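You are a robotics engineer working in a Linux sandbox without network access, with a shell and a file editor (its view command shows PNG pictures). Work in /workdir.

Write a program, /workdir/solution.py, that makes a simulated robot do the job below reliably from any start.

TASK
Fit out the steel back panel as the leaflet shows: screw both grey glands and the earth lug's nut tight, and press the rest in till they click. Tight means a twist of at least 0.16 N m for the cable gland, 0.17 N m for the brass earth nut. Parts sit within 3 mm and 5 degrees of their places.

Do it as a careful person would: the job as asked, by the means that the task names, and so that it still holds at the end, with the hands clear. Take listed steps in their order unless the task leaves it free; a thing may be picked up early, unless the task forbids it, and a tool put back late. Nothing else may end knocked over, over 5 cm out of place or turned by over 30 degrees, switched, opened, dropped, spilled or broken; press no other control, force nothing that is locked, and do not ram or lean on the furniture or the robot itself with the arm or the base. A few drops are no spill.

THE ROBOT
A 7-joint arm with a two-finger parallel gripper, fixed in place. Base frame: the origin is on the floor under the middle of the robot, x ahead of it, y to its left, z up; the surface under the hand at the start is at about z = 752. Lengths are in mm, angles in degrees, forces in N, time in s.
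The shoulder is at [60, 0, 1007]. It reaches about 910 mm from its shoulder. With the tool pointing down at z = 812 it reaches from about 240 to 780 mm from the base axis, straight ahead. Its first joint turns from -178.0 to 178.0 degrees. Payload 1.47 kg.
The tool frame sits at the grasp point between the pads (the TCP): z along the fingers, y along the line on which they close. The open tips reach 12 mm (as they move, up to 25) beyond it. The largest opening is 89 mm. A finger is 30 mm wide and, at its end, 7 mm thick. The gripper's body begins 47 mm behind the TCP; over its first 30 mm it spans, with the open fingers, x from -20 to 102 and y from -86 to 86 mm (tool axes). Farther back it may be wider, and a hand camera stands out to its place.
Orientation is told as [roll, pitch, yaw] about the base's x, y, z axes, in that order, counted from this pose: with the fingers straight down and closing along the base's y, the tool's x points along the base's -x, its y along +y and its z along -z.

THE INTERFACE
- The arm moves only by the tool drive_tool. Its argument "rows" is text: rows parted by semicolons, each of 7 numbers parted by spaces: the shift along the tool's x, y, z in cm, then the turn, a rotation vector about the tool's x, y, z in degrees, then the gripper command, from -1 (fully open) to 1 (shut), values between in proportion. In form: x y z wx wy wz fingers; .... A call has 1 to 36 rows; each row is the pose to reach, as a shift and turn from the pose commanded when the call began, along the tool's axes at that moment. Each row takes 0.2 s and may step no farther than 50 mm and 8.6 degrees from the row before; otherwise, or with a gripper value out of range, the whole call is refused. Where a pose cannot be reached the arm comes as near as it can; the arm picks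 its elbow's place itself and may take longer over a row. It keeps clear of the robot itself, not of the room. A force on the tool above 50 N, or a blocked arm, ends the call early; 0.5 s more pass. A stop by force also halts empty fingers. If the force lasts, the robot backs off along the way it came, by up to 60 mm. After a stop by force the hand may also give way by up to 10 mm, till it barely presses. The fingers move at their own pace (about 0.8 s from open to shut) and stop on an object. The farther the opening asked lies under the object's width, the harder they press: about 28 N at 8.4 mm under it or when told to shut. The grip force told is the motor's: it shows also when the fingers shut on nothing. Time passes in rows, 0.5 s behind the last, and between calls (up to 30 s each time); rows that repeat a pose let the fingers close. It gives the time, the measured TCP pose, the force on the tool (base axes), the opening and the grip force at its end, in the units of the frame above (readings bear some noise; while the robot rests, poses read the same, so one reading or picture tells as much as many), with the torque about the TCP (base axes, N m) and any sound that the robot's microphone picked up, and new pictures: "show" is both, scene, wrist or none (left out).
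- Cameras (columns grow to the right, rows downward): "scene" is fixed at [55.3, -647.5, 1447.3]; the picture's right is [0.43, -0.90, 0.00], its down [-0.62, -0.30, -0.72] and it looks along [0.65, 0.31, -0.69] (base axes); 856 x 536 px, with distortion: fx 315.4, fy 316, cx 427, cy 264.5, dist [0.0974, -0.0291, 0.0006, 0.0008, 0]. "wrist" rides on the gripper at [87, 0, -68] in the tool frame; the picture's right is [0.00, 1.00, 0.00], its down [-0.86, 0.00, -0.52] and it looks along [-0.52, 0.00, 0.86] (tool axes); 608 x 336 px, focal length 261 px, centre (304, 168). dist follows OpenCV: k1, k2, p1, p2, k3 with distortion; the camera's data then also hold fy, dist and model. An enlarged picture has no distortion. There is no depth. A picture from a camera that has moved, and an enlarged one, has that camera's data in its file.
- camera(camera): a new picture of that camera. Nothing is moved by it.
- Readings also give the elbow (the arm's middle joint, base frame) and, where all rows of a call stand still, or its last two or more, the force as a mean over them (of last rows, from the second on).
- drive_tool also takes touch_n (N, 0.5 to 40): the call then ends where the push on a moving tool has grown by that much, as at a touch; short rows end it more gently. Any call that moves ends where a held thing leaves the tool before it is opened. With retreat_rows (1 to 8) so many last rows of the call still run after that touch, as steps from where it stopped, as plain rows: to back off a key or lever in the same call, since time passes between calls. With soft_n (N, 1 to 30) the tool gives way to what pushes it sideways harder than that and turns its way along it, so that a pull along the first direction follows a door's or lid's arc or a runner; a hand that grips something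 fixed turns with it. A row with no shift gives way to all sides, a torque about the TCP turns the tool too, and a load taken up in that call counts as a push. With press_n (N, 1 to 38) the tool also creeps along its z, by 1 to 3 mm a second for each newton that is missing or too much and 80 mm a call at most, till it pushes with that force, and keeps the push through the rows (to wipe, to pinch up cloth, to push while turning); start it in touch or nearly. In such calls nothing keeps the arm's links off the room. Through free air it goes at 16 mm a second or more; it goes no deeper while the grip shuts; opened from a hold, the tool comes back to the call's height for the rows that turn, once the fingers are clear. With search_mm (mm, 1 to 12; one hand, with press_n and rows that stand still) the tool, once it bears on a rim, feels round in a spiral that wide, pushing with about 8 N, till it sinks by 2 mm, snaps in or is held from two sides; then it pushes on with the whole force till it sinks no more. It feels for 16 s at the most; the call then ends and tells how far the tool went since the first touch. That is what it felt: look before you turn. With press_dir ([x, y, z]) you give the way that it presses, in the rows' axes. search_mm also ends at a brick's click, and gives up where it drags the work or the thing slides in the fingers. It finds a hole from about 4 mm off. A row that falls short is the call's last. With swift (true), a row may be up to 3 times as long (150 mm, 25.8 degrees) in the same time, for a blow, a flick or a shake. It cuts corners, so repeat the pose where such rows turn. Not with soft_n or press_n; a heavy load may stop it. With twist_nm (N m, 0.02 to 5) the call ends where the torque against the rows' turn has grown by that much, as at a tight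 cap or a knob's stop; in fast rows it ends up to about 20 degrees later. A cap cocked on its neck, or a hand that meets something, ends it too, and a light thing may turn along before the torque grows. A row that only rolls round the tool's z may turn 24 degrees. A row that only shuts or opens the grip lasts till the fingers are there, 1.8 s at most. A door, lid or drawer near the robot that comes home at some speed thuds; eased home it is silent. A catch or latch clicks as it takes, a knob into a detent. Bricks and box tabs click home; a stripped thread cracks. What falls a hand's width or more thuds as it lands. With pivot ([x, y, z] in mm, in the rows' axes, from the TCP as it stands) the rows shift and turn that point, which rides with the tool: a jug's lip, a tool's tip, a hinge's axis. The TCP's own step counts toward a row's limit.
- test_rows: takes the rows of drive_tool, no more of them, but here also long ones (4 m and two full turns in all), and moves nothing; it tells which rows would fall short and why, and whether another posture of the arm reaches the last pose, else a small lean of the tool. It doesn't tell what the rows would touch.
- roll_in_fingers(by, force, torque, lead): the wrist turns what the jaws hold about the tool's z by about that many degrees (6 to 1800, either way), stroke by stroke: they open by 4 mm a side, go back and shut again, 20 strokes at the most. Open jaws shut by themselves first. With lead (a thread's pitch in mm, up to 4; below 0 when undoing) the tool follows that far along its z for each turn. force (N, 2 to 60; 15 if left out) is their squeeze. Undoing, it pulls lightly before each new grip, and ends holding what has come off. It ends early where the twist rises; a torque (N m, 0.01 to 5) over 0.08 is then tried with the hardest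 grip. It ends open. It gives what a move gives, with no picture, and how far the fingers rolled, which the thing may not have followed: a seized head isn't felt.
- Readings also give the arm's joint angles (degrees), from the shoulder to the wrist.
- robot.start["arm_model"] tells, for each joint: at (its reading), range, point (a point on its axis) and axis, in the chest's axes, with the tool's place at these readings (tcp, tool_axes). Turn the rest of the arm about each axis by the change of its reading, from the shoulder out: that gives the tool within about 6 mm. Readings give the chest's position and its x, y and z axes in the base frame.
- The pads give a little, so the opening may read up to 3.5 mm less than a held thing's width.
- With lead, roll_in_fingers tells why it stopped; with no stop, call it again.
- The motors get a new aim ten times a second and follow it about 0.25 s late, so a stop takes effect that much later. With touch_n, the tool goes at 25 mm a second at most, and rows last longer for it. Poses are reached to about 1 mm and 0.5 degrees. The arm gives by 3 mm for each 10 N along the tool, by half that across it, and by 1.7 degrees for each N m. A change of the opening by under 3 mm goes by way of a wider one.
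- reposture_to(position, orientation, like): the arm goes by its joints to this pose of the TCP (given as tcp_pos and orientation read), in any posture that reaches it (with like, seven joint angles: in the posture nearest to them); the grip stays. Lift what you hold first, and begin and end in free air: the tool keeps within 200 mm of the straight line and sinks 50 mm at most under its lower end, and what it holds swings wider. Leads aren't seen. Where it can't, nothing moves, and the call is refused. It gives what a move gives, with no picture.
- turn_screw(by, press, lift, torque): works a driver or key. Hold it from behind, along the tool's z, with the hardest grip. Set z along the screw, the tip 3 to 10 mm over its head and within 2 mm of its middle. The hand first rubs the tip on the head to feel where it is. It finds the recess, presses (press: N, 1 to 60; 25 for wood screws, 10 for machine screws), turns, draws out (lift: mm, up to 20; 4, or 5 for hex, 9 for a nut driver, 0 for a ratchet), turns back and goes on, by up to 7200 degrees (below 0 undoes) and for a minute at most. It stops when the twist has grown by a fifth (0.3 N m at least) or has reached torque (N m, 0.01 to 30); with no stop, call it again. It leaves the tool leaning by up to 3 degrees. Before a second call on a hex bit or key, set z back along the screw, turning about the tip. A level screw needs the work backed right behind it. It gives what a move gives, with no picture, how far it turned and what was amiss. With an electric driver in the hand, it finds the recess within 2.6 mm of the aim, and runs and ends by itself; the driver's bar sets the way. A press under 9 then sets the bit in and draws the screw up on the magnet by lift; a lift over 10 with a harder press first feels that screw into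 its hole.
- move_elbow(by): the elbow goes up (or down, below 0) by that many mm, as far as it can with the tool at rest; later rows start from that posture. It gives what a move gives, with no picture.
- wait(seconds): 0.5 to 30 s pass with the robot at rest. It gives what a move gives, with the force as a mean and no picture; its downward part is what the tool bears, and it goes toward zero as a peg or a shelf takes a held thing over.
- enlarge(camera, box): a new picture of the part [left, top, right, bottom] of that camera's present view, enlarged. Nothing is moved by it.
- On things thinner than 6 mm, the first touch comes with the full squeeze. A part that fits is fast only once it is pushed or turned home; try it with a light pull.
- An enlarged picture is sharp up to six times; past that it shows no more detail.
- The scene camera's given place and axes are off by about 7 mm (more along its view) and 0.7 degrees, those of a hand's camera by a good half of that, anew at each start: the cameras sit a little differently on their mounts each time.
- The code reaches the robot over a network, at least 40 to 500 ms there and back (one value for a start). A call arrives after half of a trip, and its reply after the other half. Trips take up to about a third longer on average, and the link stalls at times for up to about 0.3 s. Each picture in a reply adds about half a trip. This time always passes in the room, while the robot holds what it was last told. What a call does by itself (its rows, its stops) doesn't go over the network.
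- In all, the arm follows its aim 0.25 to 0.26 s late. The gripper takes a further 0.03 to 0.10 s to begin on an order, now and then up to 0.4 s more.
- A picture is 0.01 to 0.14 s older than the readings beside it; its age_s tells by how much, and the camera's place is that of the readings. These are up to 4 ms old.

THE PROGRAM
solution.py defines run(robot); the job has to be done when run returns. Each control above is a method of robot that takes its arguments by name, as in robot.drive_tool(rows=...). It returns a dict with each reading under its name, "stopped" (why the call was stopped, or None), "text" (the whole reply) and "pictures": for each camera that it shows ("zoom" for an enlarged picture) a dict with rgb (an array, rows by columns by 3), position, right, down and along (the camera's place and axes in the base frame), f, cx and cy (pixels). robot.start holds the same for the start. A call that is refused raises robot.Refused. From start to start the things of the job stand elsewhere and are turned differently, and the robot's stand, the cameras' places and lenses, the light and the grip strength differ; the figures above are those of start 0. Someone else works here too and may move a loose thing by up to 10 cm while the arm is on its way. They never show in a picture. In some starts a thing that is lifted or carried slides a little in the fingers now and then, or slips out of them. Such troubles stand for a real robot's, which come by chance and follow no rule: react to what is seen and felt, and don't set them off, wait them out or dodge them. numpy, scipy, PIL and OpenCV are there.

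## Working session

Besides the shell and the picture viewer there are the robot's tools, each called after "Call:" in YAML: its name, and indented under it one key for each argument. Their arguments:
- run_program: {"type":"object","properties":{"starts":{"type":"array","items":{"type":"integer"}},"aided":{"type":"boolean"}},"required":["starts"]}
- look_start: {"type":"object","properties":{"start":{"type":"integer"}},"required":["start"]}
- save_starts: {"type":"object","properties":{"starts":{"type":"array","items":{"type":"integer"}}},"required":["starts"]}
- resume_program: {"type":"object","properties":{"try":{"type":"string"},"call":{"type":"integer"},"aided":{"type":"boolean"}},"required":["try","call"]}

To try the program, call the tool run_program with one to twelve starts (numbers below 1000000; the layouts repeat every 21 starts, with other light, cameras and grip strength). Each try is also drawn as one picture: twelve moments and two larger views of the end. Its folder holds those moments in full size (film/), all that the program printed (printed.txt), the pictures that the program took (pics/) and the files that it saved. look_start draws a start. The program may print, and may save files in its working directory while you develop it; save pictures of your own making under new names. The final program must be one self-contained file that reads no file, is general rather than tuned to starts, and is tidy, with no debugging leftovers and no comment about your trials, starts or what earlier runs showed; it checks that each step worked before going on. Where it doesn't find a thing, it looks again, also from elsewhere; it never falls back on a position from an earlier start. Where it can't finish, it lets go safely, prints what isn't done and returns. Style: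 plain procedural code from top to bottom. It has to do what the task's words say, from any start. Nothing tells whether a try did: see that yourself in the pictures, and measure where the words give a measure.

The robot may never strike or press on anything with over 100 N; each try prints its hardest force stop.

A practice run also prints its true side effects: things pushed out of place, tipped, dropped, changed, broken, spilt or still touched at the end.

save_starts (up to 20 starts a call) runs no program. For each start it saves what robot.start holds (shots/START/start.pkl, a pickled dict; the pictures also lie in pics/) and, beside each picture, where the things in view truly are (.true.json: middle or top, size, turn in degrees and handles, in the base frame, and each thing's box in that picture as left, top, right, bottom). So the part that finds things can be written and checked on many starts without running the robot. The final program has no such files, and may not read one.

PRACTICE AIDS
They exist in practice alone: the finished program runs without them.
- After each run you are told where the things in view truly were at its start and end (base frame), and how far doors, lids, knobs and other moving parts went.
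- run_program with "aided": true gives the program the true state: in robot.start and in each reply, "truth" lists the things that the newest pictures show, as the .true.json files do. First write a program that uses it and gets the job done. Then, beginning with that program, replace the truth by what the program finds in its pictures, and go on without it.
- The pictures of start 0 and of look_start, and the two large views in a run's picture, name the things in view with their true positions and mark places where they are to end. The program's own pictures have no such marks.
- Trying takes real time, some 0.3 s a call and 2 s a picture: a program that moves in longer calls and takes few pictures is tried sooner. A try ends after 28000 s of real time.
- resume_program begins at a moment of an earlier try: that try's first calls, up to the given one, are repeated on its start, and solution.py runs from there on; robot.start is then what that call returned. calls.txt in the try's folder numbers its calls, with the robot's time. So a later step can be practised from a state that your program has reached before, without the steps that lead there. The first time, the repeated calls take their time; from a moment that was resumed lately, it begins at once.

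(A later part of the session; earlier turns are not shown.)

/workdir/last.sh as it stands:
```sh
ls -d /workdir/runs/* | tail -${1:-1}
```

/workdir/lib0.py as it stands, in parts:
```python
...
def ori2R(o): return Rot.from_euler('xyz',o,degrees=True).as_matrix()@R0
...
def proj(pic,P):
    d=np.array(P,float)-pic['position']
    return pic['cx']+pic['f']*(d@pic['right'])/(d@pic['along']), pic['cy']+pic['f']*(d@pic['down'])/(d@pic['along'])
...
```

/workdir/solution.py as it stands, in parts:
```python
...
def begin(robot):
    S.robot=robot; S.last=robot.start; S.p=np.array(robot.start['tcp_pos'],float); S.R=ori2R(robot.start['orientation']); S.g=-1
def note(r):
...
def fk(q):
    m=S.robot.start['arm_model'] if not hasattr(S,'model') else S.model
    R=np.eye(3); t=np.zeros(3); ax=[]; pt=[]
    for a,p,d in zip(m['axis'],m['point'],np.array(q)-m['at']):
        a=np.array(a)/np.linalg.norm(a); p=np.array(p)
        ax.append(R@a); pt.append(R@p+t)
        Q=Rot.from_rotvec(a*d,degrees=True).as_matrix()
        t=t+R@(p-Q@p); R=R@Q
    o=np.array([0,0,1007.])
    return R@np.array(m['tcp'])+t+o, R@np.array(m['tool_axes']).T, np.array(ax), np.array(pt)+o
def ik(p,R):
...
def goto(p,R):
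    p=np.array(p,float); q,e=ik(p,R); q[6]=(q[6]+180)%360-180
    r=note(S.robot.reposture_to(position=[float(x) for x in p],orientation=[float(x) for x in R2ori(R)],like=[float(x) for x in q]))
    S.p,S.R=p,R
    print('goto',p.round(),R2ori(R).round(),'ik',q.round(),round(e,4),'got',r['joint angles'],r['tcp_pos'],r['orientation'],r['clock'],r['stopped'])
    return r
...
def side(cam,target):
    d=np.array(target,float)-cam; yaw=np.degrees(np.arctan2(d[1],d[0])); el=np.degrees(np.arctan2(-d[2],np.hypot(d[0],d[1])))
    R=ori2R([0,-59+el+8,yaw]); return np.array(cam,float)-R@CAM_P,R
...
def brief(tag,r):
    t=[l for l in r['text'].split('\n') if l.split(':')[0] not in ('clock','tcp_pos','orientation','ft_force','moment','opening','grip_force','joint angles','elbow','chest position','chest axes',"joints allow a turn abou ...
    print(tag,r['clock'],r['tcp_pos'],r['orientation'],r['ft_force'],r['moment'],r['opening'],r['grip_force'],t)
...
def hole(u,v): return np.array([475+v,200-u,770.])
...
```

Call:
run_program:
  starts: [0,21]
  aided: true

```text
start 0: the program ran to its end; ended at 22 s after 12 calls; force stops 0; side effects: none; picture: runs/014_start0/film.png
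truly, at the start (base frame, mm): earth lug middle [570.0, -83.0, 767.0], turned -90.0 degrees; rubber buffer middle [574.0, 610.0, 750.0], turned -172.0 degrees; rubber buffer middle [295.0, 516.0, 750.0], turned -77.0 degrees; rubber buffer middle [656.0, 485.0, 750.0], turned 167.0 degrees; rubber buffer middle [298.0, 567.0, 750.0], turned 2.0 degrees; stepped grommet middle [614.0, 308.0, 755.0], turned -106.0 degrees; stepped grommet middle [456.0, 647.0, 752.0], turned 127.0 degrees; stepped grommet middle [472.0, 421.0, 764.0], turned -169.0 degrees; cable clip middle [315.0, 159.0, 751.0], turned 51.0 degrees; cable clip middle [316.0, -185.0, 751.0], turned 45.0 degrees; cable clip middle [613.0, -109.0, 751.0], turned -1.0 degrees; vent grille middle [298.0, 337.0, 748.0], turned -64.0 degrees; green signal lamp middle [301.0, -16.0, 754.0], turned -25.0 degrees; red signal lamp middle [611.0, 97.0, 754.0], turned -141.0 degrees; cable gland middle [617.0, -156.0, 758.0], turned -99.0 degrees; cable gland middle [769.0, -112.0, 758.0], turned -24.0 degrees
truly, at the end (base frame, mm): earth lug middle [570.0, -83.0, 767.0], turned -90.0 degrees; rubber buffer middle [574.0, 610.0, 750.0], turned -172.0 degrees; rubber buffer middle [295.0, 516.0, 750.0], turned -77.0 degrees; rubber buffer middle [656.0, 485.0, 750.0], turned 167.0 degrees; rubber buffer middle [298.0, 567.0, 750.0], turned 2.0 degrees; stepped grommet middle [614.0, 308.0, 755.0], turned -106.0 degrees; stepped grommet middle [456.0, 647.0, 752.0], turned 127.0 degrees; stepped grommet middle [472.0, 421.0, 764.0], turned -169.0 degrees; cable clip middle [315.0, 159.0, 751.0], turned 51.0 degrees; cable clip middle [316.0, -185.0, 751.0], turned 45.0 degrees; cable clip middle [613.0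, -109.0, 751.0], turned -1.0 degrees; vent grille middle [298.0, 337.0, 748.0], turned -64.0 degrees; green signal lamp middle [301.0, -16.0, 754.0], turned -25.0 degrees; red signal lamp middle [611.0, 97.0, 754.0], turned -141.0 degrees; cable gland middle [617.0, -156.0, 758.0], turned -99.0 degrees; cable gland middle [769.0, -112.0, 758.0], turned -24.0 degrees
goto [ 420. -300. 1150.] [ 21.   0. 134.] ik [-29.   4.   0.  84. -21.  99.  16.] 0.0 got [-14.7, 4.1, -14.9, 83.7, -19.7, 98.2, 14.9] [419.6, -300.6, 1150.5] [21.5, 0.0, 133.6] 4.0 None
goto [ 420. -300. 1150.] [ 21.   0. 134.] ik [-29.   4.   0.  84. -21.  99.  16.] 0.0 got [-14.7, 4.1, -14.9, 83.7, -19.7, 98.3, 15.0] [420.3, -299.5, 1150.4] [21.5, 0.0, 133.6] 8.2 None
goto [ 420. -300. 1150.] [   0.  -21. -136.] ik [-29.   4.   0.  84. -21.  99. -74.] 0.0 got [-17.0, 3.8, -12.6, 84.0, -19.7, 98.0, -75.0] [419.4, -300.0, 1149.9] [0.1, -21.3, -136.4] 14.5 None
goto [ 420. -300. 1150.] [   0.  -21. -136.] ik [-29.   4.   0.  84. -21.  99. -74.] 0.0 got [-16.9, 3.8, -12.6, 84.0, -19.7, 98.0, -74.9] [419.6, -299.9, 1149.9] [0.2, -21.3, -136.5] 18.7 None

start 21: the program crashed; ended at 5 s after 3 calls; force stops 0; side effects: none; picture: runs/014_start21/film.png
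truly, at the start (base frame, mm): earth lug middle [570.0, -83.0, 767.0], turned -90.0 degrees; rubber buffer middle [574.0, 610.0, 750.0], turned -172.0 degrees; rubber buffer middle [295.0, 516.0, 750.0], turned -77.0 degrees; rubber buffer middle [656.0, 485.0, 750.0], turned 167.0 degrees; rubber buffer middle [298.0, 567.0, 750.0], turned 2.0 degrees; stepped grommet middle [614.0, 308.0, 755.0], turned -106.0 degrees; stepped grommet middle [456.0, 647.0, 752.0], turned 127.0 degrees; stepped grommet middle [472.0, 421.0, 764.0], turned -169.0 degrees; cable clip middle [315.0, 159.0, 751.0], turned 51.0 degrees; cable clip middle [316.0, -185.0, 751.0], turned 45.0 degrees; cable clip middle [613.0, -109.0, 751.0], turned -1.0 degrees; vent grille middle [298.0, 337.0, 748.0], turned -64.0 degrees; green signal lamp middle [301.0, -16.0, 754.0], turned -25.0 degrees; red signal lamp middle [611.0, 97.0, 754.0], turned -141.0 degrees; cable gland middle [617.0, -156.0, 758.0], turned -99.0 degrees; cable gland middle [769.0, -112.0, 758.0], turned -24.0 degrees
truly, at the end (base frame, mm): earth lug middle [570.0, -83.0, 767.0], turned -90.0 degrees; rubber buffer middle [574.0, 610.0, 750.0], turned -172.0 degrees; rubber buffer middle [295.0, 516.0, 750.0], turned -77.0 degrees; rubber buffer middle [656.0, 485.0, 750.0], turned 167.0 degrees; rubber buffer middle [298.0, 567.0, 750.0], turned 2.0 degrees; stepped grommet middle [614.0, 308.0, 755.0], turned -106.0 degrees; stepped grommet middle [456.0, 647.0, 752.0], turned 127.0 degrees; stepped grommet middle [472.0, 421.0, 764.0], turned -169.0 degrees; cable clip middle [315.0, 159.0, 751.0], turned 51.0 degrees; cable clip middle [316.0, -185.0, 751.0], turned 45.0 degrees; cable clip middle [613.0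, -109.0, 751.0], turned -1.0 degrees; vent grille middle [298.0, 337.0, 748.0], turned -64.0 degrees; green signal lamp middle [301.0, -16.0, 754.0], turned -25.0 degrees; red signal lamp middle [611.0, 97.0, 754.0], turned -141.0 degrees; cable gland middle [617.0, -156.0, 758.0], turned -99.0 degrees; cable gland middle [769.0, -112.0, 758.0], turned -24.0 degrees
goto [ 420. -300. 1150.] [ 2.  0. 25.] ik [-40.   3.  -0.  83.   1.  96. 115.] 0.0 got [-54.2, 2.8, 14.4, 83.1, 0.4, 96.4, 115.6] [420.1, -299.7, 1149.4] [2.5, 0.0, 24.6] 2.6 None
Traceback (most recent call last):
  File "solution.py", line 111, in run
    pic=robot.enlarge(camera='scene',box=[int(u-140),int(v-88),int(u+140),int(v+88)])['pictures']['zoom']
        ~~~~~~~~~~~~~^^^^^^^^^^^^^^^^^^^^^^^^^^^^^^^^^^^^^^^^^^^^^^^^^^^^^^^^^^^^^^^^
Refused: -59 is not a number from 0 to 536
```

```bash
cd /workdir; ls -la --time-style=full-iso $(sh last.sh 2) | grep -e hand.pkl -e solution -e film.png; cat > handv.py <<'E'
import pickle,cv2,numpy as np,sys
from lib0 import *
D=pickle.load(open(sys.argv[1],'rb')); ims=[]
for k,(p,o,w,pic) in enumerate(D):
    R=ori2R(o); ax=0 if k<2 else 1; s=3.5
    a,z=np.meshgrid(np.arange(int(270*s))/s-135,np.arange(int(290*s))/s-255)
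    P=np.array(p)+a[...,None]*R[:,ax]+z[...,None]*R[:,2]
    u,v=proj(pic,P); im=cv2.remap(pic['rgb'][...,::-1].copy(),u.astype('f')-.5,v.astype('f')-.5,cv2.INTER_CUBIC)
    im=(255*(im/255.)**0.6).astype(np.uint8)
    for aa in range(-130,131,10):
        for zz in range(-250,31,10): cv2.circle(im,(int((aa+135)*s),int((zz+255)*s)),3 if aa%50==0 and zz%50==0 else 1,(0,0,255),-1)
    ims.append(im)
cv2.imwrite('viz/a.png',cv2.resize(np.vstack([np.hstack(ims[:2]),np.hstack(ims[2:])]),None,fx=.8,fy=.8,interpolation=cv2.INTER_AREA))
E
python3 handv.py $(ls -d runs/*_start0 | tail -1)/hand.pkl
```

```text
-rw-r--r--  1 agent agent 1275540 1970-01-01 00:00:00.000000000 +0000 film.png
-rw-r--r--  1 agent agent 5517964 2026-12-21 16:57:23.845169105 +0000 hand.pkl
-rw-r--r--  1 agent agent    5785 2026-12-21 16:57:05.592879752 +0000 solution.py
-rw-r--r--  1 agent agent 1005643 1970-01-01 00:00:00.000000000 +0000 film.png
-rw-r--r--  1 agent agent    5785 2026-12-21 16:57:05.641886670 +0000 solution.py
```

View /workdir/viz/a.png

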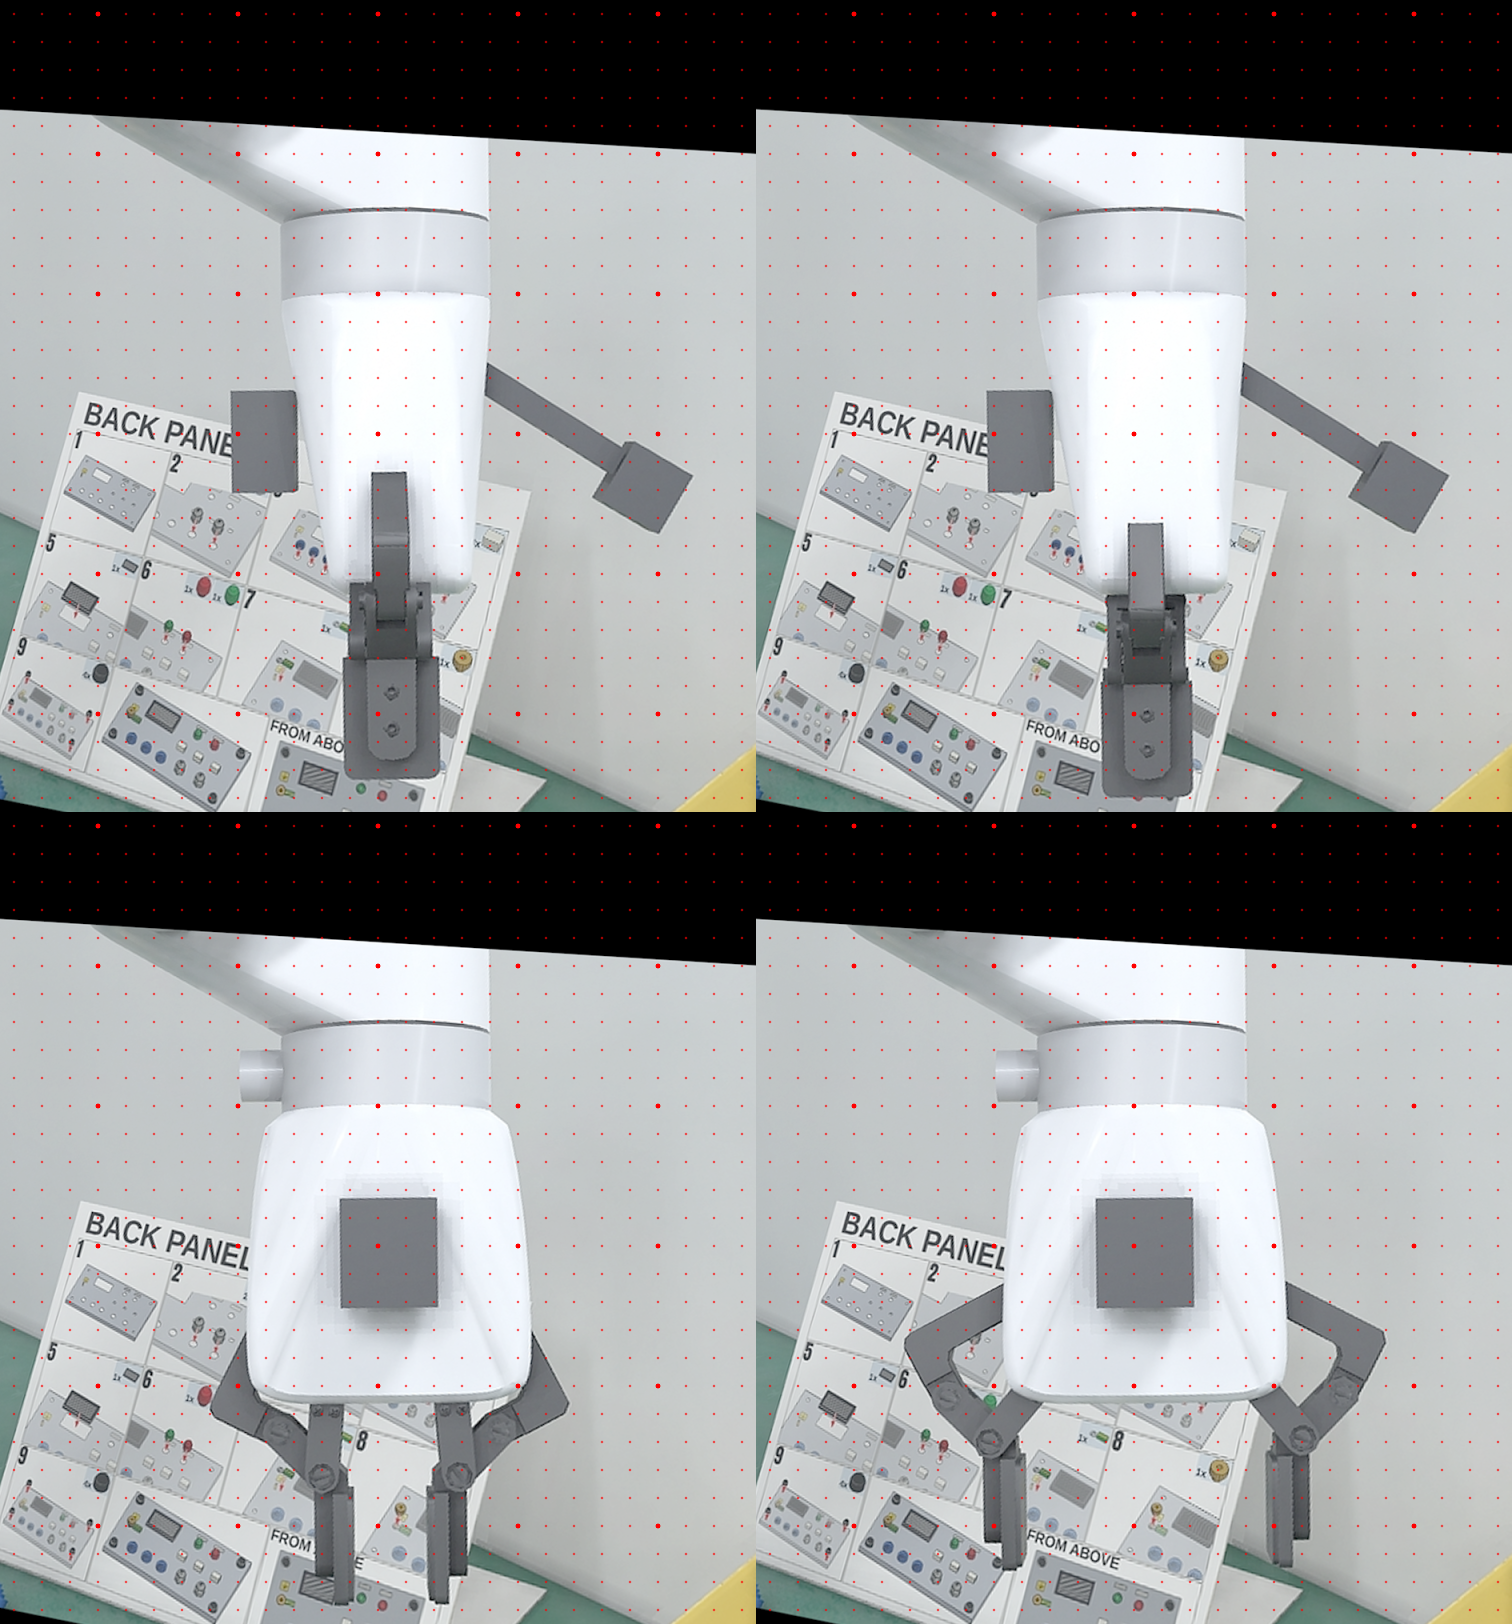

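```bash
cd /workdir; mkdir -p src
cat > src/b_arm.py <<'E'


# ---------------------------------------------------------------- geometry

def unit(v):
    v = np.asarray(v, float)
    return v / np.maximum(np.linalg.norm(v, axis=-1, keepdims=True), 1e-9)


def turn(axis, degrees):
    """The matrix (or matrices) of a turn about an axis."""
    vector = unit(axis) * np.asarray(degrees, float)[..., None]
    return Rotation.from_rotvec(vector, degrees=True).as_matrix()


def angle(a, b):
    return np.degrees(np.arccos(np.clip(np.sum(unit(a) * unit(b), -1), -1, 1)))


def swing(a, b):
    """The smallest turn that takes the direction a to the direction b."""
    axis = np.cross(a, b)
    if np.linalg.norm(axis) < 1e-7:
        axis = np.cross(a, X if abs(unit(a)[0]) < 0.9 else Y)
    return turn(axis, angle(a, b))


def turn_between(a, b):
    return np.degrees(Rotation.from_matrix(np.swapaxes(a, -1, -2) @ b).magnitude())


def azimuth(p):
    """The bearing of a point from the arm's first joint."""
    p = np.asarray(p)
    return np.degrees(np.arctan2(p[..., 1] - S.shoulder[1], p[..., 0] - S.shoulder[0]))


def on_bench(u, v, h=0.0):
    """Bench frame (u along the panel, v towards the wall, h above the mat) to base frame."""
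    return S.origin + np.stack(np.broadcast_arrays(u, v, h), -1) @ S.axes.T


def to_bench(p):
    return (np.asarray(p) - S.origin) @ S.axes


# ---------------------------------------------------------------- the arm

def forward(q):
    """Tool poses, joint axes and points on them, for rows of joint angles."""
    model = S.robot.start["arm_model"]
    R = np.tile(np.array(S.robot.start["chest axes"]).T, (len(q), 1, 1))
    t = np.tile(np.array(S.robot.start["chest position"]), (len(q), 1))
    axes, points = [], []
    for j, (axis, point) in enumerate(zip(unit(model["axis"]), np.array(model["point"]))):
        axes.append(R @ axis)
        points.append(R @ point + t)
        R = R @ turn(axis, q[:, j] - model["at"][j])
        t = points[-1] - R @ point
    return (R @ np.array(model["tcp"]) + t, R @ np.array(model["tool_axes"]).T,
            np.stack(axes, 1), np.stack(points, 1))


def inverse(p, R, seed=None):
    """Joint angles with the elbow up for tool poses, and which of them are safely in reach."""
    p, R = np.reshape(p, (-1, 3)), np.reshape(R, (-1, 3, 3))
    q = np.tile([0.0, 15, 0, 100, 0, 65, 0], (len(p), 1))
    q[:, 0] = azimuth(p - 240 * R[:, :, 2])
    q[:, 6] = (q[:, 0] - np.degrees(np.arctan2(-R[:, 0, 1], R[:, 1, 1]))) % 360 - 180
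    if seed is not None:
        q[:] = seed
        q[:, 2] = 0
    free = [0, 1, 3, 4, 5, 6]
    for _ in range(30):
        at, axes_at, axes, points = forward(q)
        miss = np.hstack([(p - at) / 300,
                          Rotation.from_matrix(R @ axes_at.transpose(0, 2, 1)).as_rotvec()])
        if np.abs(miss).max() < 1e-4:
            break
        J = np.concatenate([np.cross(axes, at[:, None] - points) / 300, axes], 2)[:, free]
        step = np.linalg.solve(J @ J.transpose(0, 2, 1) + 5e-4 * np.eye(6), J @ miss[..., None])[..., 0]
        q[:, free] += np.degrees(step / np.maximum(1, np.abs(step).max(1, keepdims=True) / 0.5))
    if seed is None:
        q[:, 6] = (q[:, 6] + 180) % 360 - 180
    inside = np.all((q >= JOINT_LOW) & (q <= JOINT_HIGH), 1)
    return q, inside & (np.abs(miss).max(1) < 2e-3)


def tip_reach(opening):
    """How far the finger tips stand beyond the TCP."""
    return np.sqrt(55.4 ** 2 - (opening / 2 - 8.5) ** 2) - 30.1


def take(reply, aim=None):
    """Keeps a reply's readings, and the pose that the arm is now told to hold."""
    S.reply = reply
    S.p = np.array(reply["tcp_pos"], float)
    S.R = Rotation.from_euler("xyz", reply["orientation"], degrees=True).as_matrix() @ DOWN
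    close = aim and np.linalg.norm(aim[0] - S.p) < 3 and turn_between(aim[1], S.R) < 1.5
    S.aim = aim if close and not reply["stopped"] else (S.p, S.R)
    S.heard += [line[6:].strip() for line in reply["text"].splitlines() if line.startswith("heard:")]
    return reply


def follow(poses, **options):
    """Drives the tool through poses, one a row. False where the arm was stopped."""
    for first in range(0, len(poses), 36):
        p0, R0 = S.aim
        batch = poses[first:first + 36]
        rows = [np.r_[R0.T @ (p - p0) / 10, Rotation.from_matrix(R0.T @ R).as_rotvec(degrees=True),
                      1 - 2 * S.opening / FULL_OPENING] for p, R in batch]
        text = "; ".join(" ".join(f"{value:.4f}" for value in row) for row in rows)
        if take(S.robot.drive_tool(rows=text, **options), batch[-1])["stopped"]:
            return False
    return True


def line(start, end, step=45.0):
    """Poses along a straight way, at most a step apart."""
    vector = Rotation.from_matrix(start[1].T @ end[1]).as_rotvec()
    count = int(max(1, np.ceil(np.linalg.norm(end[0] - start[0]) / step),
                    np.ceil(np.degrees(np.linalg.norm(vector)) / 8)))
    return [(start[0] + (end[0] - start[0]) * k / count,
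             start[1] @ Rotation.from_rotvec(vector * k / count).as_matrix())
            for k in range(1, count + 1)]


def shift(by, step=45.0, **options):
    """Moves the tool straight by a vector."""
    return follow(line(S.aim, (S.aim[0] + by, S.aim[1]), step), **options)


def settle_at(p, R, tolerance=0.3):
    """Brings the measured pose to the one asked for; returns how far off it stays."""
    for _ in range(3):
        if np.linalg.norm(p - S.p) < tolerance and turn_between(R, S.R) < 0.6:
            break
        goal = (S.aim[0] + p - S.p, R @ S.R.T @ S.aim[1])
        if not follow(line(S.aim, goal, 10) + [goal]):
            break
    return np.linalg.norm(p - S.p) + turn_between(R, S.R)


def set_fingers(opening):
    S.opening = float(np.clip(opening, 0, FULL_OPENING))
    follow([S.aim] * 3)


def reposture(p, R, q):
    orientation = Rotation.from_matrix(R @ DOWN).as_euler("xyz", degrees=True)
    try:
        take(S.robot.reposture_to(position=p.tolist(), orientation=orientation.tolist(),
                                  like=q.tolist()), (p, R))
    except S.robot.Refused:
        return False
    return not S.reply["stopped"]
E
cat > src/a_head.py <<'E'
"""Fits out the steel back panel in the leaflet's order."""
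from types import SimpleNamespace

import cv2
import numpy as np
from scipy import ndimage
from scipy.optimize import least_squares
from scipy.spatial.transform import Rotation

S = SimpleNamespace()  # what is known about the robot and the bench
X, Y, Z = np.eye(3)
DOWN = np.diag([-1.0, 1.0, -1.0])  # the tool's axes at orientation [0, 0, 0]
FULL_OPENING = 89.0
JOINT_LOW = np.array([-170, -105, -1, 16, -115, -40, -166])
JOINT_HIGH = np.array([170, 110, 1, 177, 115, 165, 166])
CAMERA_AT = np.array([87.0, 0.0, -68.0])  # the hand camera in the tool frame
CAMERA_AXES = np.array([[0, 1, 0], [-0.8561, 0, -0.5168], [-0.5168, 0, 0.8561]]).T
FOCAL, WIDTH, HEIGHT = 261.1, 608, 336

# The panel, in the bench frame: u, v and the width of each round or small hole.
PANEL_TOP = 30.0
HOLES = np.array([[112, -62, 19], [48, -62, 19], [-15, -62, 19], [-65, -62, 19], [-115, -62, 19],
                  [130, 0, 10], [75, 0, 10], [20, 0, 10], [95, 62, 15], [40, 62, 15],
                  [168, -83, 9], [-168, -83, 9], [168, 83, 9], [-168, 83, 9]], float)
E
cat > src/d_camera.py <<'E'


# ---------------------------------------------------------------- the hand camera

def corrected(picture, mount):
    """A picture whose camera data are put right by the mount's shift and turn."""
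    axes = Rotation.from_matrix(np.array([picture[k] for k in ("right", "down", "along")]).T).as_matrix()
    return SimpleNamespace(given=picture, rgb=picture.get("rgb"), f=picture["f"],
                           centre=np.array([picture["cx"], picture["cy"]]) - 0.5,
                           at=picture["position"] + axes @ mount[:3],
                           axes=axes @ Rotation.from_rotvec(mount[3:], degrees=True).as_matrix())


def camera_at(p, R):
    """The hand camera as it would stand at a tool pose."""
    right, down, along = (R @ CAMERA_AXES).T
    return corrected(dict(position=p + R @ CAMERA_AT, right=right, down=down, along=along,
                          f=FOCAL, cx=WIDTH / 2, cy=HEIGHT / 2), S.mount)


def project(view, points):
    local = (points - view.at) @ view.axes
    return view.centre + view.f * local[..., :2] / np.maximum(local[..., 2:], 1)


def rays(view, pixels):
    flat = (np.asarray(pixels, float) - view.centre) / view.f
    return np.concatenate([flat, np.ones_like(flat[..., :1])], -1) @ view.axes.T


def hit_level(view, pixels, z):
    """Where the rays through pixels meet a level plane."""
    way = rays(view, pixels)
    return view.at + way * (z - view.at[2]) / np.minimum(way[..., 2:], -0.02)


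def sample(image, pixels, border=0):
    """An image's values at an array (rows by columns by 2) of pixel places."""
    return cv2.remap(image, np.clip(pixels, -9, 2000).astype(np.float32), None, cv2.INTER_LINEAR,
                     borderValue=(border,) * 4)


def zoom(times, pixel):
    """An enlarged picture round a pixel of the hand camera's present view."""
    half = np.array([WIDTH, HEIGHT]) / 2 / np.clip(times, 1, 6)
    middle = np.clip(pixel, half, [WIDTH, HEIGHT] - half)
    box = [int(round(edge)) for edge in np.r_[middle - half, middle + half]]
    return corrected(S.robot.enlarge(camera="wrist", box=box)["pictures"]["zoom"], S.mount)


def zoom_on(point, span):
    """An enlarged picture of a point, about span mm high."""
    view = camera_at(S.p, S.R)
    depth = (point - view.at) @ view.axes[:, 2]
    return zoom(HEIGHT * depth / (FOCAL * span), project(view, point))


def view_pose(eye, target, yaw, row=101):
    """The tool pose with the camera at eye and the target in the given row of its picture."""
    R = turn(Z, yaw) @ DOWN
    R = swing(R @ CAMERA_AXES @ [0, (row - HEIGHT / 2) / FOCAL, 1], target - eye) @ R
    return eye - R @ CAMERA_AT, R


# ---------------------------------------------------------------- finding the panel

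def dark_spots(view):
    """Pixel places and areas of small dark spots on a bright ground."""
    grey = view.rgb.mean(2).astype(np.float32)
    ground = cv2.morphologyEx(grey, cv2.MORPH_CLOSE, np.ones((21, 21), np.uint8))
    _, _, stats, middles = cv2.connectedComponentsWithStats(
        ((grey < 0.68 * ground) & (ground > 90)).astype(np.uint8))
    width, height, area = stats[:, 2:].T
    keep = (area >= 5) & (area < 300) & (area > 0.6 * width * height)
    keep &= np.maximum(width, height) < 2.2 * np.minimum(width, height)
    return middles[keep], area[keep]


def match_panel(view):
    """Sets the bench frame from the panel's holes, if the picture shows their pattern."""
    pixels, areas = dark_spots(view)
    if len(pixels) < 8:
        return False
    level = view.at[2] - 480
    seen = hit_level(view, pixels, level)
    widths = 2 * np.sqrt(areas / np.pi) * ((seen - view.at) @ view.axes[:, 2]) / view.f
    spots, holes = seen[:, 0] + 1j * seen[:, 1], HOLES[:, 0] + 1j * HOLES[:, 1]
    one, other = np.nonzero(~np.eye(len(spots), dtype=bool))
    best = (0, None)
    for a, b in ((0, 2), (1, 3), (2, 4), (0, 4), (1, 8), (3, 9)):
        factor = (spots[one] - spots[other]) / (holes[a] - holes[b])
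        fits = (np.abs(np.abs(factor) - 1) < 0.25) & (widths[one] > 11) & (widths[other] > 9)
        placed = spots[one][fits, None] + factor[fits, None] * (holes - holes[a])
        gaps = np.abs(placed[..., None] - spots)
        scores = np.clip(1.5 - gaps.min(2) / 4, 0, 1).sum(1)
        if len(scores) and scores.max() > best[0]:
            best = (scores.max(), gaps[scores.argmax()])
    if best[0] < 8.5:
        return False
    used = best[1].min(1) < 5
    (factor, middle), *_ = np.linalg.lstsq(np.c_[holes[used], np.ones(used.sum())],
                                           spots[best[1].argmin(1)[used]], rcond=None)
    top = view.at + (np.array([middle.real, middle.imag, level]) - view.at) / abs(factor)
    S.origin, S.axes = top - PANEL_TOP * Z, turn(Z, np.degrees(np.angle(factor)))
    return True


def hole_pixels(view, slack):
    """Which of the panel's holes a picture shows clearly, and at which pixels."""
    found = []
    for k, (u, v, width) in enumerate(HOLES):
        half = width / 2 + slack
        du, dv = np.meshgrid(*[np.arange(-half, half, 0.3)] * 2)
        patch = sample(view.rgb, project(view, on_bench(u + du, v + dv, PANEL_TOP))).mean(2)
        rim = np.r_[patch[0], patch[-1], patch[:, 0], patch[:, -1]]
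        ground, floor = np.median(rim), np.percentile(patch, 4)
        dark = np.clip((0.8 - (patch - floor) / max(ground - floor, 1)) / 0.5, 0, 1)
        area = dark.sum() * 0.3 ** 2 / (np.pi * width ** 2 / 4)
        if rim.min() > 0.72 * ground and floor < 0.5 * ground and 0.75 < area < 1.35:
            middle = on_bench(u + np.average(du, weights=dark), v + np.average(dv, weights=dark), PANEL_TOP)
            found.append((k, project(view, middle)))
    return found


def calibrate(views):
    """Fits the camera's mount and the bench frame to the holes; returns the mean miss in mm."""
    def misses(x):
        axes, out = turn(Z, x[9]), [0.01 * x[:3], 0.1 * x[3:6]]
        for view, found in zip(views, seen):
            holes = np.c_[HOLES[[k for k, _ in found], :2], np.zeros(len(found))] @ axes.T + x[6:9]
            pixels = np.reshape([pixel for _, pixel in found], (-1, 2))
            out.append((hit_level(corrected(view.given, x[:6]), pixels, x[8]) - holes)[:, :2].ravel())
        return np.concatenate(out)

    for slack in (13, 7, 5):
        seen = [hole_pixels(corrected(view.given, S.mount), slack) for view in views]
        if sum(len(found) >= 3 for found in seen) < 5:
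            return np.inf
        yaw = np.degrees(np.arctan2(S.axes[1, 0], S.axes[0, 0]))
        fit = least_squares(misses, np.r_[S.mount, S.origin + PANEL_TOP * Z, yaw], loss="soft_l1", f_scale=0.3)
        S.mount, S.origin, S.axes = fit.x[:6], fit.x[6:9] - PANEL_TOP * Z, turn(Z, fit.x[9])
    return np.abs(fit.fun[6:]).mean()


def bench_yaw():
    """The tool's yaw at which the hand camera stands on the wall's side."""
    return np.degrees(np.arctan2(S.axes[1, 1], S.axes[0, 1])) + 180


def locate_panel():
    """Looks round from high up for the panel, then measures it and the camera's mount."""
    first = azimuth(S.p) / 2
    for bearing in first + np.array([0, -35, 35, -70, 70, 0, -15, 15, -105, 105]):
        eye = S.shoulder + turn(Z, bearing) @ [500, 0, 250]
        p, R = view_pose(eye, eye - Z, bearing + 180, 125)
        if not reposture(p, R, inverse(p, R)[0][0]):
            continue
        set_fingers(FULL_OPENING)
        if not match_panel(zoom(1, [0, 0])):
            continue
        views = []
        for u, v, yaw, row in ((0, -30, 0, 101), (150, -60, 80, 60), (-150, -60, -80, 60), (0, -150, 0, 168)):
            if travel(*view_pose(on_bench(u, v, 430), on_bench(0, 0, PANEL_TOP), bench_yaw() + yaw, row)):
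                views += [zoom_on(on_bench(end, 0, PANEL_TOP), 260) for end in (-90, 90)]
        if calibrate(views) < 0.4:
            return True
    return False


def overview(stations):
    """Two wide pictures from each station, given as the bench place that it looks at."""
    views = []
    for u, v in stations:
        target, eye = on_bench(u, v), on_bench(u, v, 490)
        out = (eye - S.shoulder) * [1, 1, 0]
        eye += unit(out) * np.clip(np.linalg.norm(out), 340, 600) - out
        if travel(*view_pose(eye, target, bench_yaw())):
            views += [zoom(1.66, [column, 0]) for column in (0, WIDTH)]
    return views
E
cat > e1.py <<'E'
import pickle,time
def travel(p,R):
    q1,ok=inverse(p,R)
    if not ok[0]: print('unreachable',p.round(),q1.round()); return False
    q0,_=inverse(*S.aim,seed=S.reply['joint angles'])
    t=np.linspace(0,1,61)[:,None]; P,Q,_,_=forward(q0+(q1-q0)*t)
    cost=np.r_[0,np.cumsum(np.maximum(np.linalg.norm(np.diff(P,axis=0),axis=1)/46,turn_between(Q[:-1],Q[1:])/8))]
    n=int(np.ceil(cost[-1])); t=np.interp(np.linspace(0,cost[-1],n+1)[1:],cost,t[:,0])[:,None]
    P,Q,_,_=forward(q0+(q1-q0)*t)
    ok=follow(list(zip(P,Q))+[(p,R)]*2)
    print('travel',ok,(S.p-p).round(1),turn_between(S.R,R).round(1),q1[0].round(),np.round(S.reply['joint angles']),S.reply['clock'],S.reply['stopped'])
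    return ok
def run(robot):
    S.robot,S.heard,S.opening,S.mount=robot,[],FULL_OPENING,np.zeros(6)
    S.shoulder=np.array(robot.start['chest position'])+np.array(robot.start['arm_model']['point'][0])@np.array(robot.start['chest axes'])
    take(robot.start); t=time.time()
    ok=locate_panel()
    print(ok,S.mount.round(2),S.origin.round(2),bench_yaw().round(2),time.time()-t)
    st=[(-380,-130),(0,-130),(380,-130),(380,70),(0,70),(-380,70),(-380,270),(0,270),(380,270)]
    views=overview(st)
    T={}
    pickle.dump(dict(mount=S.mount,origin=S.origin,axes=S.axes,views=[v.given for v in views],start={k:v for k,v in robot.start.items() if k!='pictures'}),open('survey.pkl','wb'))
    print('done',S.reply['clock'],time.time()-t)
E
cat src/a_head.py src/b_arm.py src/d_camera.py e1.py > solution.py
```

```text
(no output)
```

Call:
run_program:
  starts: [0,8]
  aided: true

```text
start 0: the program ran to its end; ended at 69 s after 42 calls; force stops 0; side effects: none; picture: runs/015_start0/film.png
truly, at the start (base frame, mm): earth lug middle [570.0, -83.0, 767.0], turned -90.0 degrees; rubber buffer middle [574.0, 610.0, 750.0], turned -172.0 degrees; rubber buffer middle [295.0, 516.0, 750.0], turned -77.0 degrees; rubber buffer middle [656.0, 485.0, 750.0], turned 167.0 degrees; rubber buffer middle [298.0, 567.0, 750.0], turned 2.0 degrees; stepped grommet middle [614.0, 308.0, 755.0], turned -106.0 degrees; stepped grommet middle [456.0, 647.0, 752.0], turned 127.0 degrees; stepped grommet middle [472.0, 421.0, 764.0], turned -169.0 degrees; cable clip middle [315.0, 159.0, 751.0], turned 51.0 degrees; cable clip middle [316.0, -185.0, 751.0], turned 45.0 degrees; cable clip middle [613.0, -109.0, 751.0], turned -1.0 degrees; vent grille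 middle [298.0, 337.0, 748.0], turned -64.0 degrees; green signal lamp middle [301.0, -16.0, 754.0], turned -25.0 degrees; red signal lamp middle [611.0, 97.0, 754.0], turned -141.0 degrees; cable gland middle [617.0, -156.0, 758.0], turned -99.0 degrees; cable gland middle [769.0, -112.0, 758.0], turned -24.0 degrees
truly, at the end (base frame, mm): earth lug middle [570.0, -83.0, 767.0], turned -90.0 degrees; rubber buffer middle [574.0, 610.0, 750.0], turned -172.0 degrees; rubber buffer middle [295.0, 516.0, 750.0], turned -77.0 degrees; rubber buffer middle [656.0, 485.0, 750.0], turned 167.0 degrees; rubber buffer middle [298.0, 567.0, 750.0], turned 2.0 degrees; stepped grommet middle [614.0, 308.0, 755.0], turned -106.0 degrees; stepped grommet middle [456.0, 647.0, 752.0], turned 127.0 degrees; stepped grommet middle [472.0, 421.0, 764.0], turned -169.0 degrees; cable clip middle [315.0, 159.0, 751.0], turned 51.0 degrees; cable clip middle [316.0, -185.0, 751.0], turned 45.0 degrees; cable clip middle [613.0, -109.0, 751.0], turned -1.0 degrees; vent grille middle [298.0, 337.0, 748.0], turned -64.0 degrees; green signal lamp middle [301.0, -16.0, 754.0], turned -25.0 degrees; red signal lamp middle [611.0, 97.0, 754.0], turned -141.0 degrees; cable gland middle [617.0, -156.0, 758.0], turned -99.0 degrees; cable gland middle [769.0, -112.0, 758.0], turned -24.0 degrees
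travel True [-1.4  0.5 -1.4] 0.3 [ 37. -32.   0. 135. -14.  61.  42.] [ 20. -34.  14. 136.  -4.  59.  34.] 8.2 None
travel True [ 0.8 -0.1 -0. ] 0.1 [ -18.  -27.    0.  132.   31.   78. -107.] [ 36. -40. -42. 133.   4.  68. -82.] 13.3 None
travel True [-1.3 -0.7 -0.3] 0.2 [ 59.  27.   0.  67. -24. 106. 137.] [ 68.  27. -14.  68. -19. 104. 134.] 21.0 None
travel True [-0.7  0.4  0.1] 0.2 [ 60. -56.   0. 161. -54.  58.  84.] [ 78. -57. -11. 159. -63.  70.  90.] 25.8 None
True [-2.48  0.25 -3.39 -0.12 -0.28 -0.01] [474.66 200.09 739.53] 180.01 17.44804549217224
travel True [-0.1 -0.4  0.4] 0.1 [ 77.  15.   0.  74. -18.  82.  79.] [ 89.  15. -16.  74. -13.  81.  77.] 31.9 None
travel True [ 3.7 -2.3  1.4] 0.2 [ 53. -43.   0. 128. -13.  84.  53.] [ 81. -45. -16. 126. -27.  91.  67.] 36.2 None
travel True [-2.2  1.8 -2.3] 0.4 [-50. -45.   0. 129.  13.  85. -49.] [ 59. -85. -28. 124. -48. 118.  22.] 40.7 None
travel True [-1.5 -1.2  1. ] 0.3 [-27. -15.   0. 109.   8.  71. -28.] [ 59. -43. -56. 107. -36.  82.   6.] 46.5 None
travel True [1.9 0.2 1.5] 0.5 [ 29. -14.   0. 108.  -9.  71.  31.] [ 77. -18. -39. 106. -22.  75.  42.] 51.1 None
travel True [ 2.  -0.4 -0.1] 0.3 [ 61.   3.   0.  96. -22.  57.  73.] [ 83.   3. -23.  97. -20.  56.  72.] 55.4 None
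travel True [2.4 1.3 0.6] 0.4 [ 48.  -2.   0. 111. -31.  33.  75.] [ 75.  -2. -27. 110. -33.  34.  76.] 58.8 None
travel True [-0.2 -2.8  2.4] 0.2 [ 20.  -5.   0. 107.  -9.  49.  26.] [ 61.  -7. -39. 107. -15.  51.  30.] 62.7 None
travel True [ 0.2  2.  -0.8] 0.3 [-18.  -5.   0. 107.   8.  50. -23.] [ 55. -15. -66. 107. -13.  51.  -9.] 67.3 None
done 67.3 43.15345358848572

start 8: the program ran to its end; ended at 52 s after 42 calls; force stops 0; side effects: none; picture: runs/015_start8/film.png
truly, at the start (base frame, mm): earth lug middle [344.0, -533.0, 767.0], turned -135.0 degrees; rubber buffer middle [465.0, -39.0, 750.0], turned 23.0 degrees; rubber buffer middle [626.0, 74.0, 751.0], turned -111.0 degrees; rubber buffer middle [517.0, 36.0, 750.0], turned 176.0 degrees; rubber buffer middle [725.0, 75.0, 750.0], turned -58.0 degrees; stepped grommet middle [552.0, 79.0, 752.0], turned 124.0 degrees; stepped grommet middle [875.0, 20.0, 752.0], turned -96.0 degrees; stepped grommet middle [786.0, -62.0, 757.0], turned -171.0 degrees; cable clip middle [274.0, -245.0, 751.0], turned -11.0 degrees; cable clip middle [57.0, -506.0, 751.0], turned 43.0 degrees; cable clip middle [139.0, -358.0, 751.0], turned 130.0 degrees; vent grille middle [723.0, -230.0, 751.0], turned -147.0 degrees; green signal lamp middle [294.0, -392.0, 759.0], turned -59.0 degrees; red signal lamp middle [327.0, -181.0, 754.0], turned -180.0 degrees; cable gland middle [275.0, -517.0, 766.0], turned 143.0 degrees; cable gland middle [438.0, -648.0, 758.0], turned -73.0 degrees
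truly, at the end (base frame, mm): earth lug middle [344.0, -533.0, 767.0], turned -135.0 degrees; rubber buffer middle [465.0, -39.0, 750.0], turned 23.0 degrees; rubber buffer middle [626.0, 74.0, 751.0], turned -111.0 degrees; rubber buffer middle [517.0, 36.0, 750.0], turned 176.0 degrees; rubber buffer middle [725.0, 75.0, 750.0], turned -58.0 degrees; stepped grommet middle [552.0, 79.0, 752.0], turned 124.0 degrees; stepped grommet middle [875.0, 20.0, 752.0], turned -96.0 degrees; stepped grommet middle [786.0, -62.0, 757.0], turned -171.0 degrees; cable clip middle [274.0, -245.0, 751.0], turned -11.0 degrees; cable clip middle [57.0, -506.0, 751.0], turned 43.0 degrees; cable clip middle [139.0, -358.0, 751.0], turned 130.0 degrees; vent grille middle [723.0, -230.0, 751.0], turned -147.0 degrees; green signal lamp middle [294.0, -392.0, 759.0], turned -59.0 degrees; red signal lamp middle [327.0, -181.0, 754.0], turned -180.0 degrees; cable gland middle [275.0, -517.0, 766.0], turned 143.0 degrees; cable gland middle [438.0, -648.0, 758.0], turned -73.0 degrees
travel True [ 0.5 -0.5 -1.2] 0.2 [-27. -28.   0. 133.  -8.  55.  21.] [-20. -28.  -5. 133. -11.  56.  24.] 7.2 None
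travel True [ 0.1 -0.9 -0.4] 0.2 [ -72.   -8.    0.  113.   31.   81. -114.] [  -1.  -20.  -61.  115.   14.   74. -101.] 10.8 None
travel True [ 0.5  0.1 -0.7] 0.1 [  3.  19.   0.  78. -26.  98. 128.] [ 42.  27. -54.  80.  -7.  92. 116.] 17.0 None
travel True [ 0.5 -0.1 -0.5] 0.2 [-21. -60.   0. 167. -39.  30.  51.] [ 35. -76. -32. 162. -81.  75.  76.] 20.7 None
True [-2.33  0.09 -0.37 -0.27  0.08  0.33] [ 477.35 -264.1   739.42] 134.96 15.12697434425354
travel True [2.3 0.7 1.1] 0.1 [ 21.  13.   0.  76. -15.  84.  67.] [ 66.  22. -61.  75.   5.  83.  54.] 25.6 None
travel True [ 0.6 -0.8  0. ] 0.2 [-19. -44.   0. 130.  -7.  79.  27.] [ 51. -61. -31. 126. -44. 103.  65.] 28.8 None
travel True [-1.2 -1.5  0. ] 0.2 [-96. -24.   0. 116.  13.  78. -52.] [ 28. -87. -34. 109. -66. 124.  14.] 32.0 None
travel True [ 1.3 -1.6  0. ] 0.2 [-78.   1.   0.  93.  10.  70. -35.] [ 32. -44. -74.  90. -44.  83.  -1.] 37.4 None
travel True [-1.9  0.6 -0.6] 0.2 [-31.  -8.   0. 103.  -4.  69.  15.] [ 51. -27. -63. 101. -33.  77.  36.] 40.6 None
travel True [ 1.2  0.2 -0.1] 0.3 [  6.   0.   0. 100. -19.  55.  62.] [ 66.   2. -61. 100. -17.  55.  60.] 43.8 None
travel True [ 0.2  1.  -0.9] 0.2 [ -6.  -4.   0. 114. -30.  29.  65.] [ 63.  -9. -66. 113. -43.  33.  74.] 45.8 None
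travel True [-0.4  1.3 -0.7] 0.3 [-35.  -7.   0. 113.  -6.  40.  14.] [ 49. -29. -69. 111. -47.  52.  41.] 48.6 None
travel True [ 0.6 -0.6 -0.2] 0.3 [-69.  -6.   0. 114.  15.  36. -36.] [ 26. -47. -71. 110. -58.  53.  11.] 51.4 None
done 51.4 37.95647478103638
```

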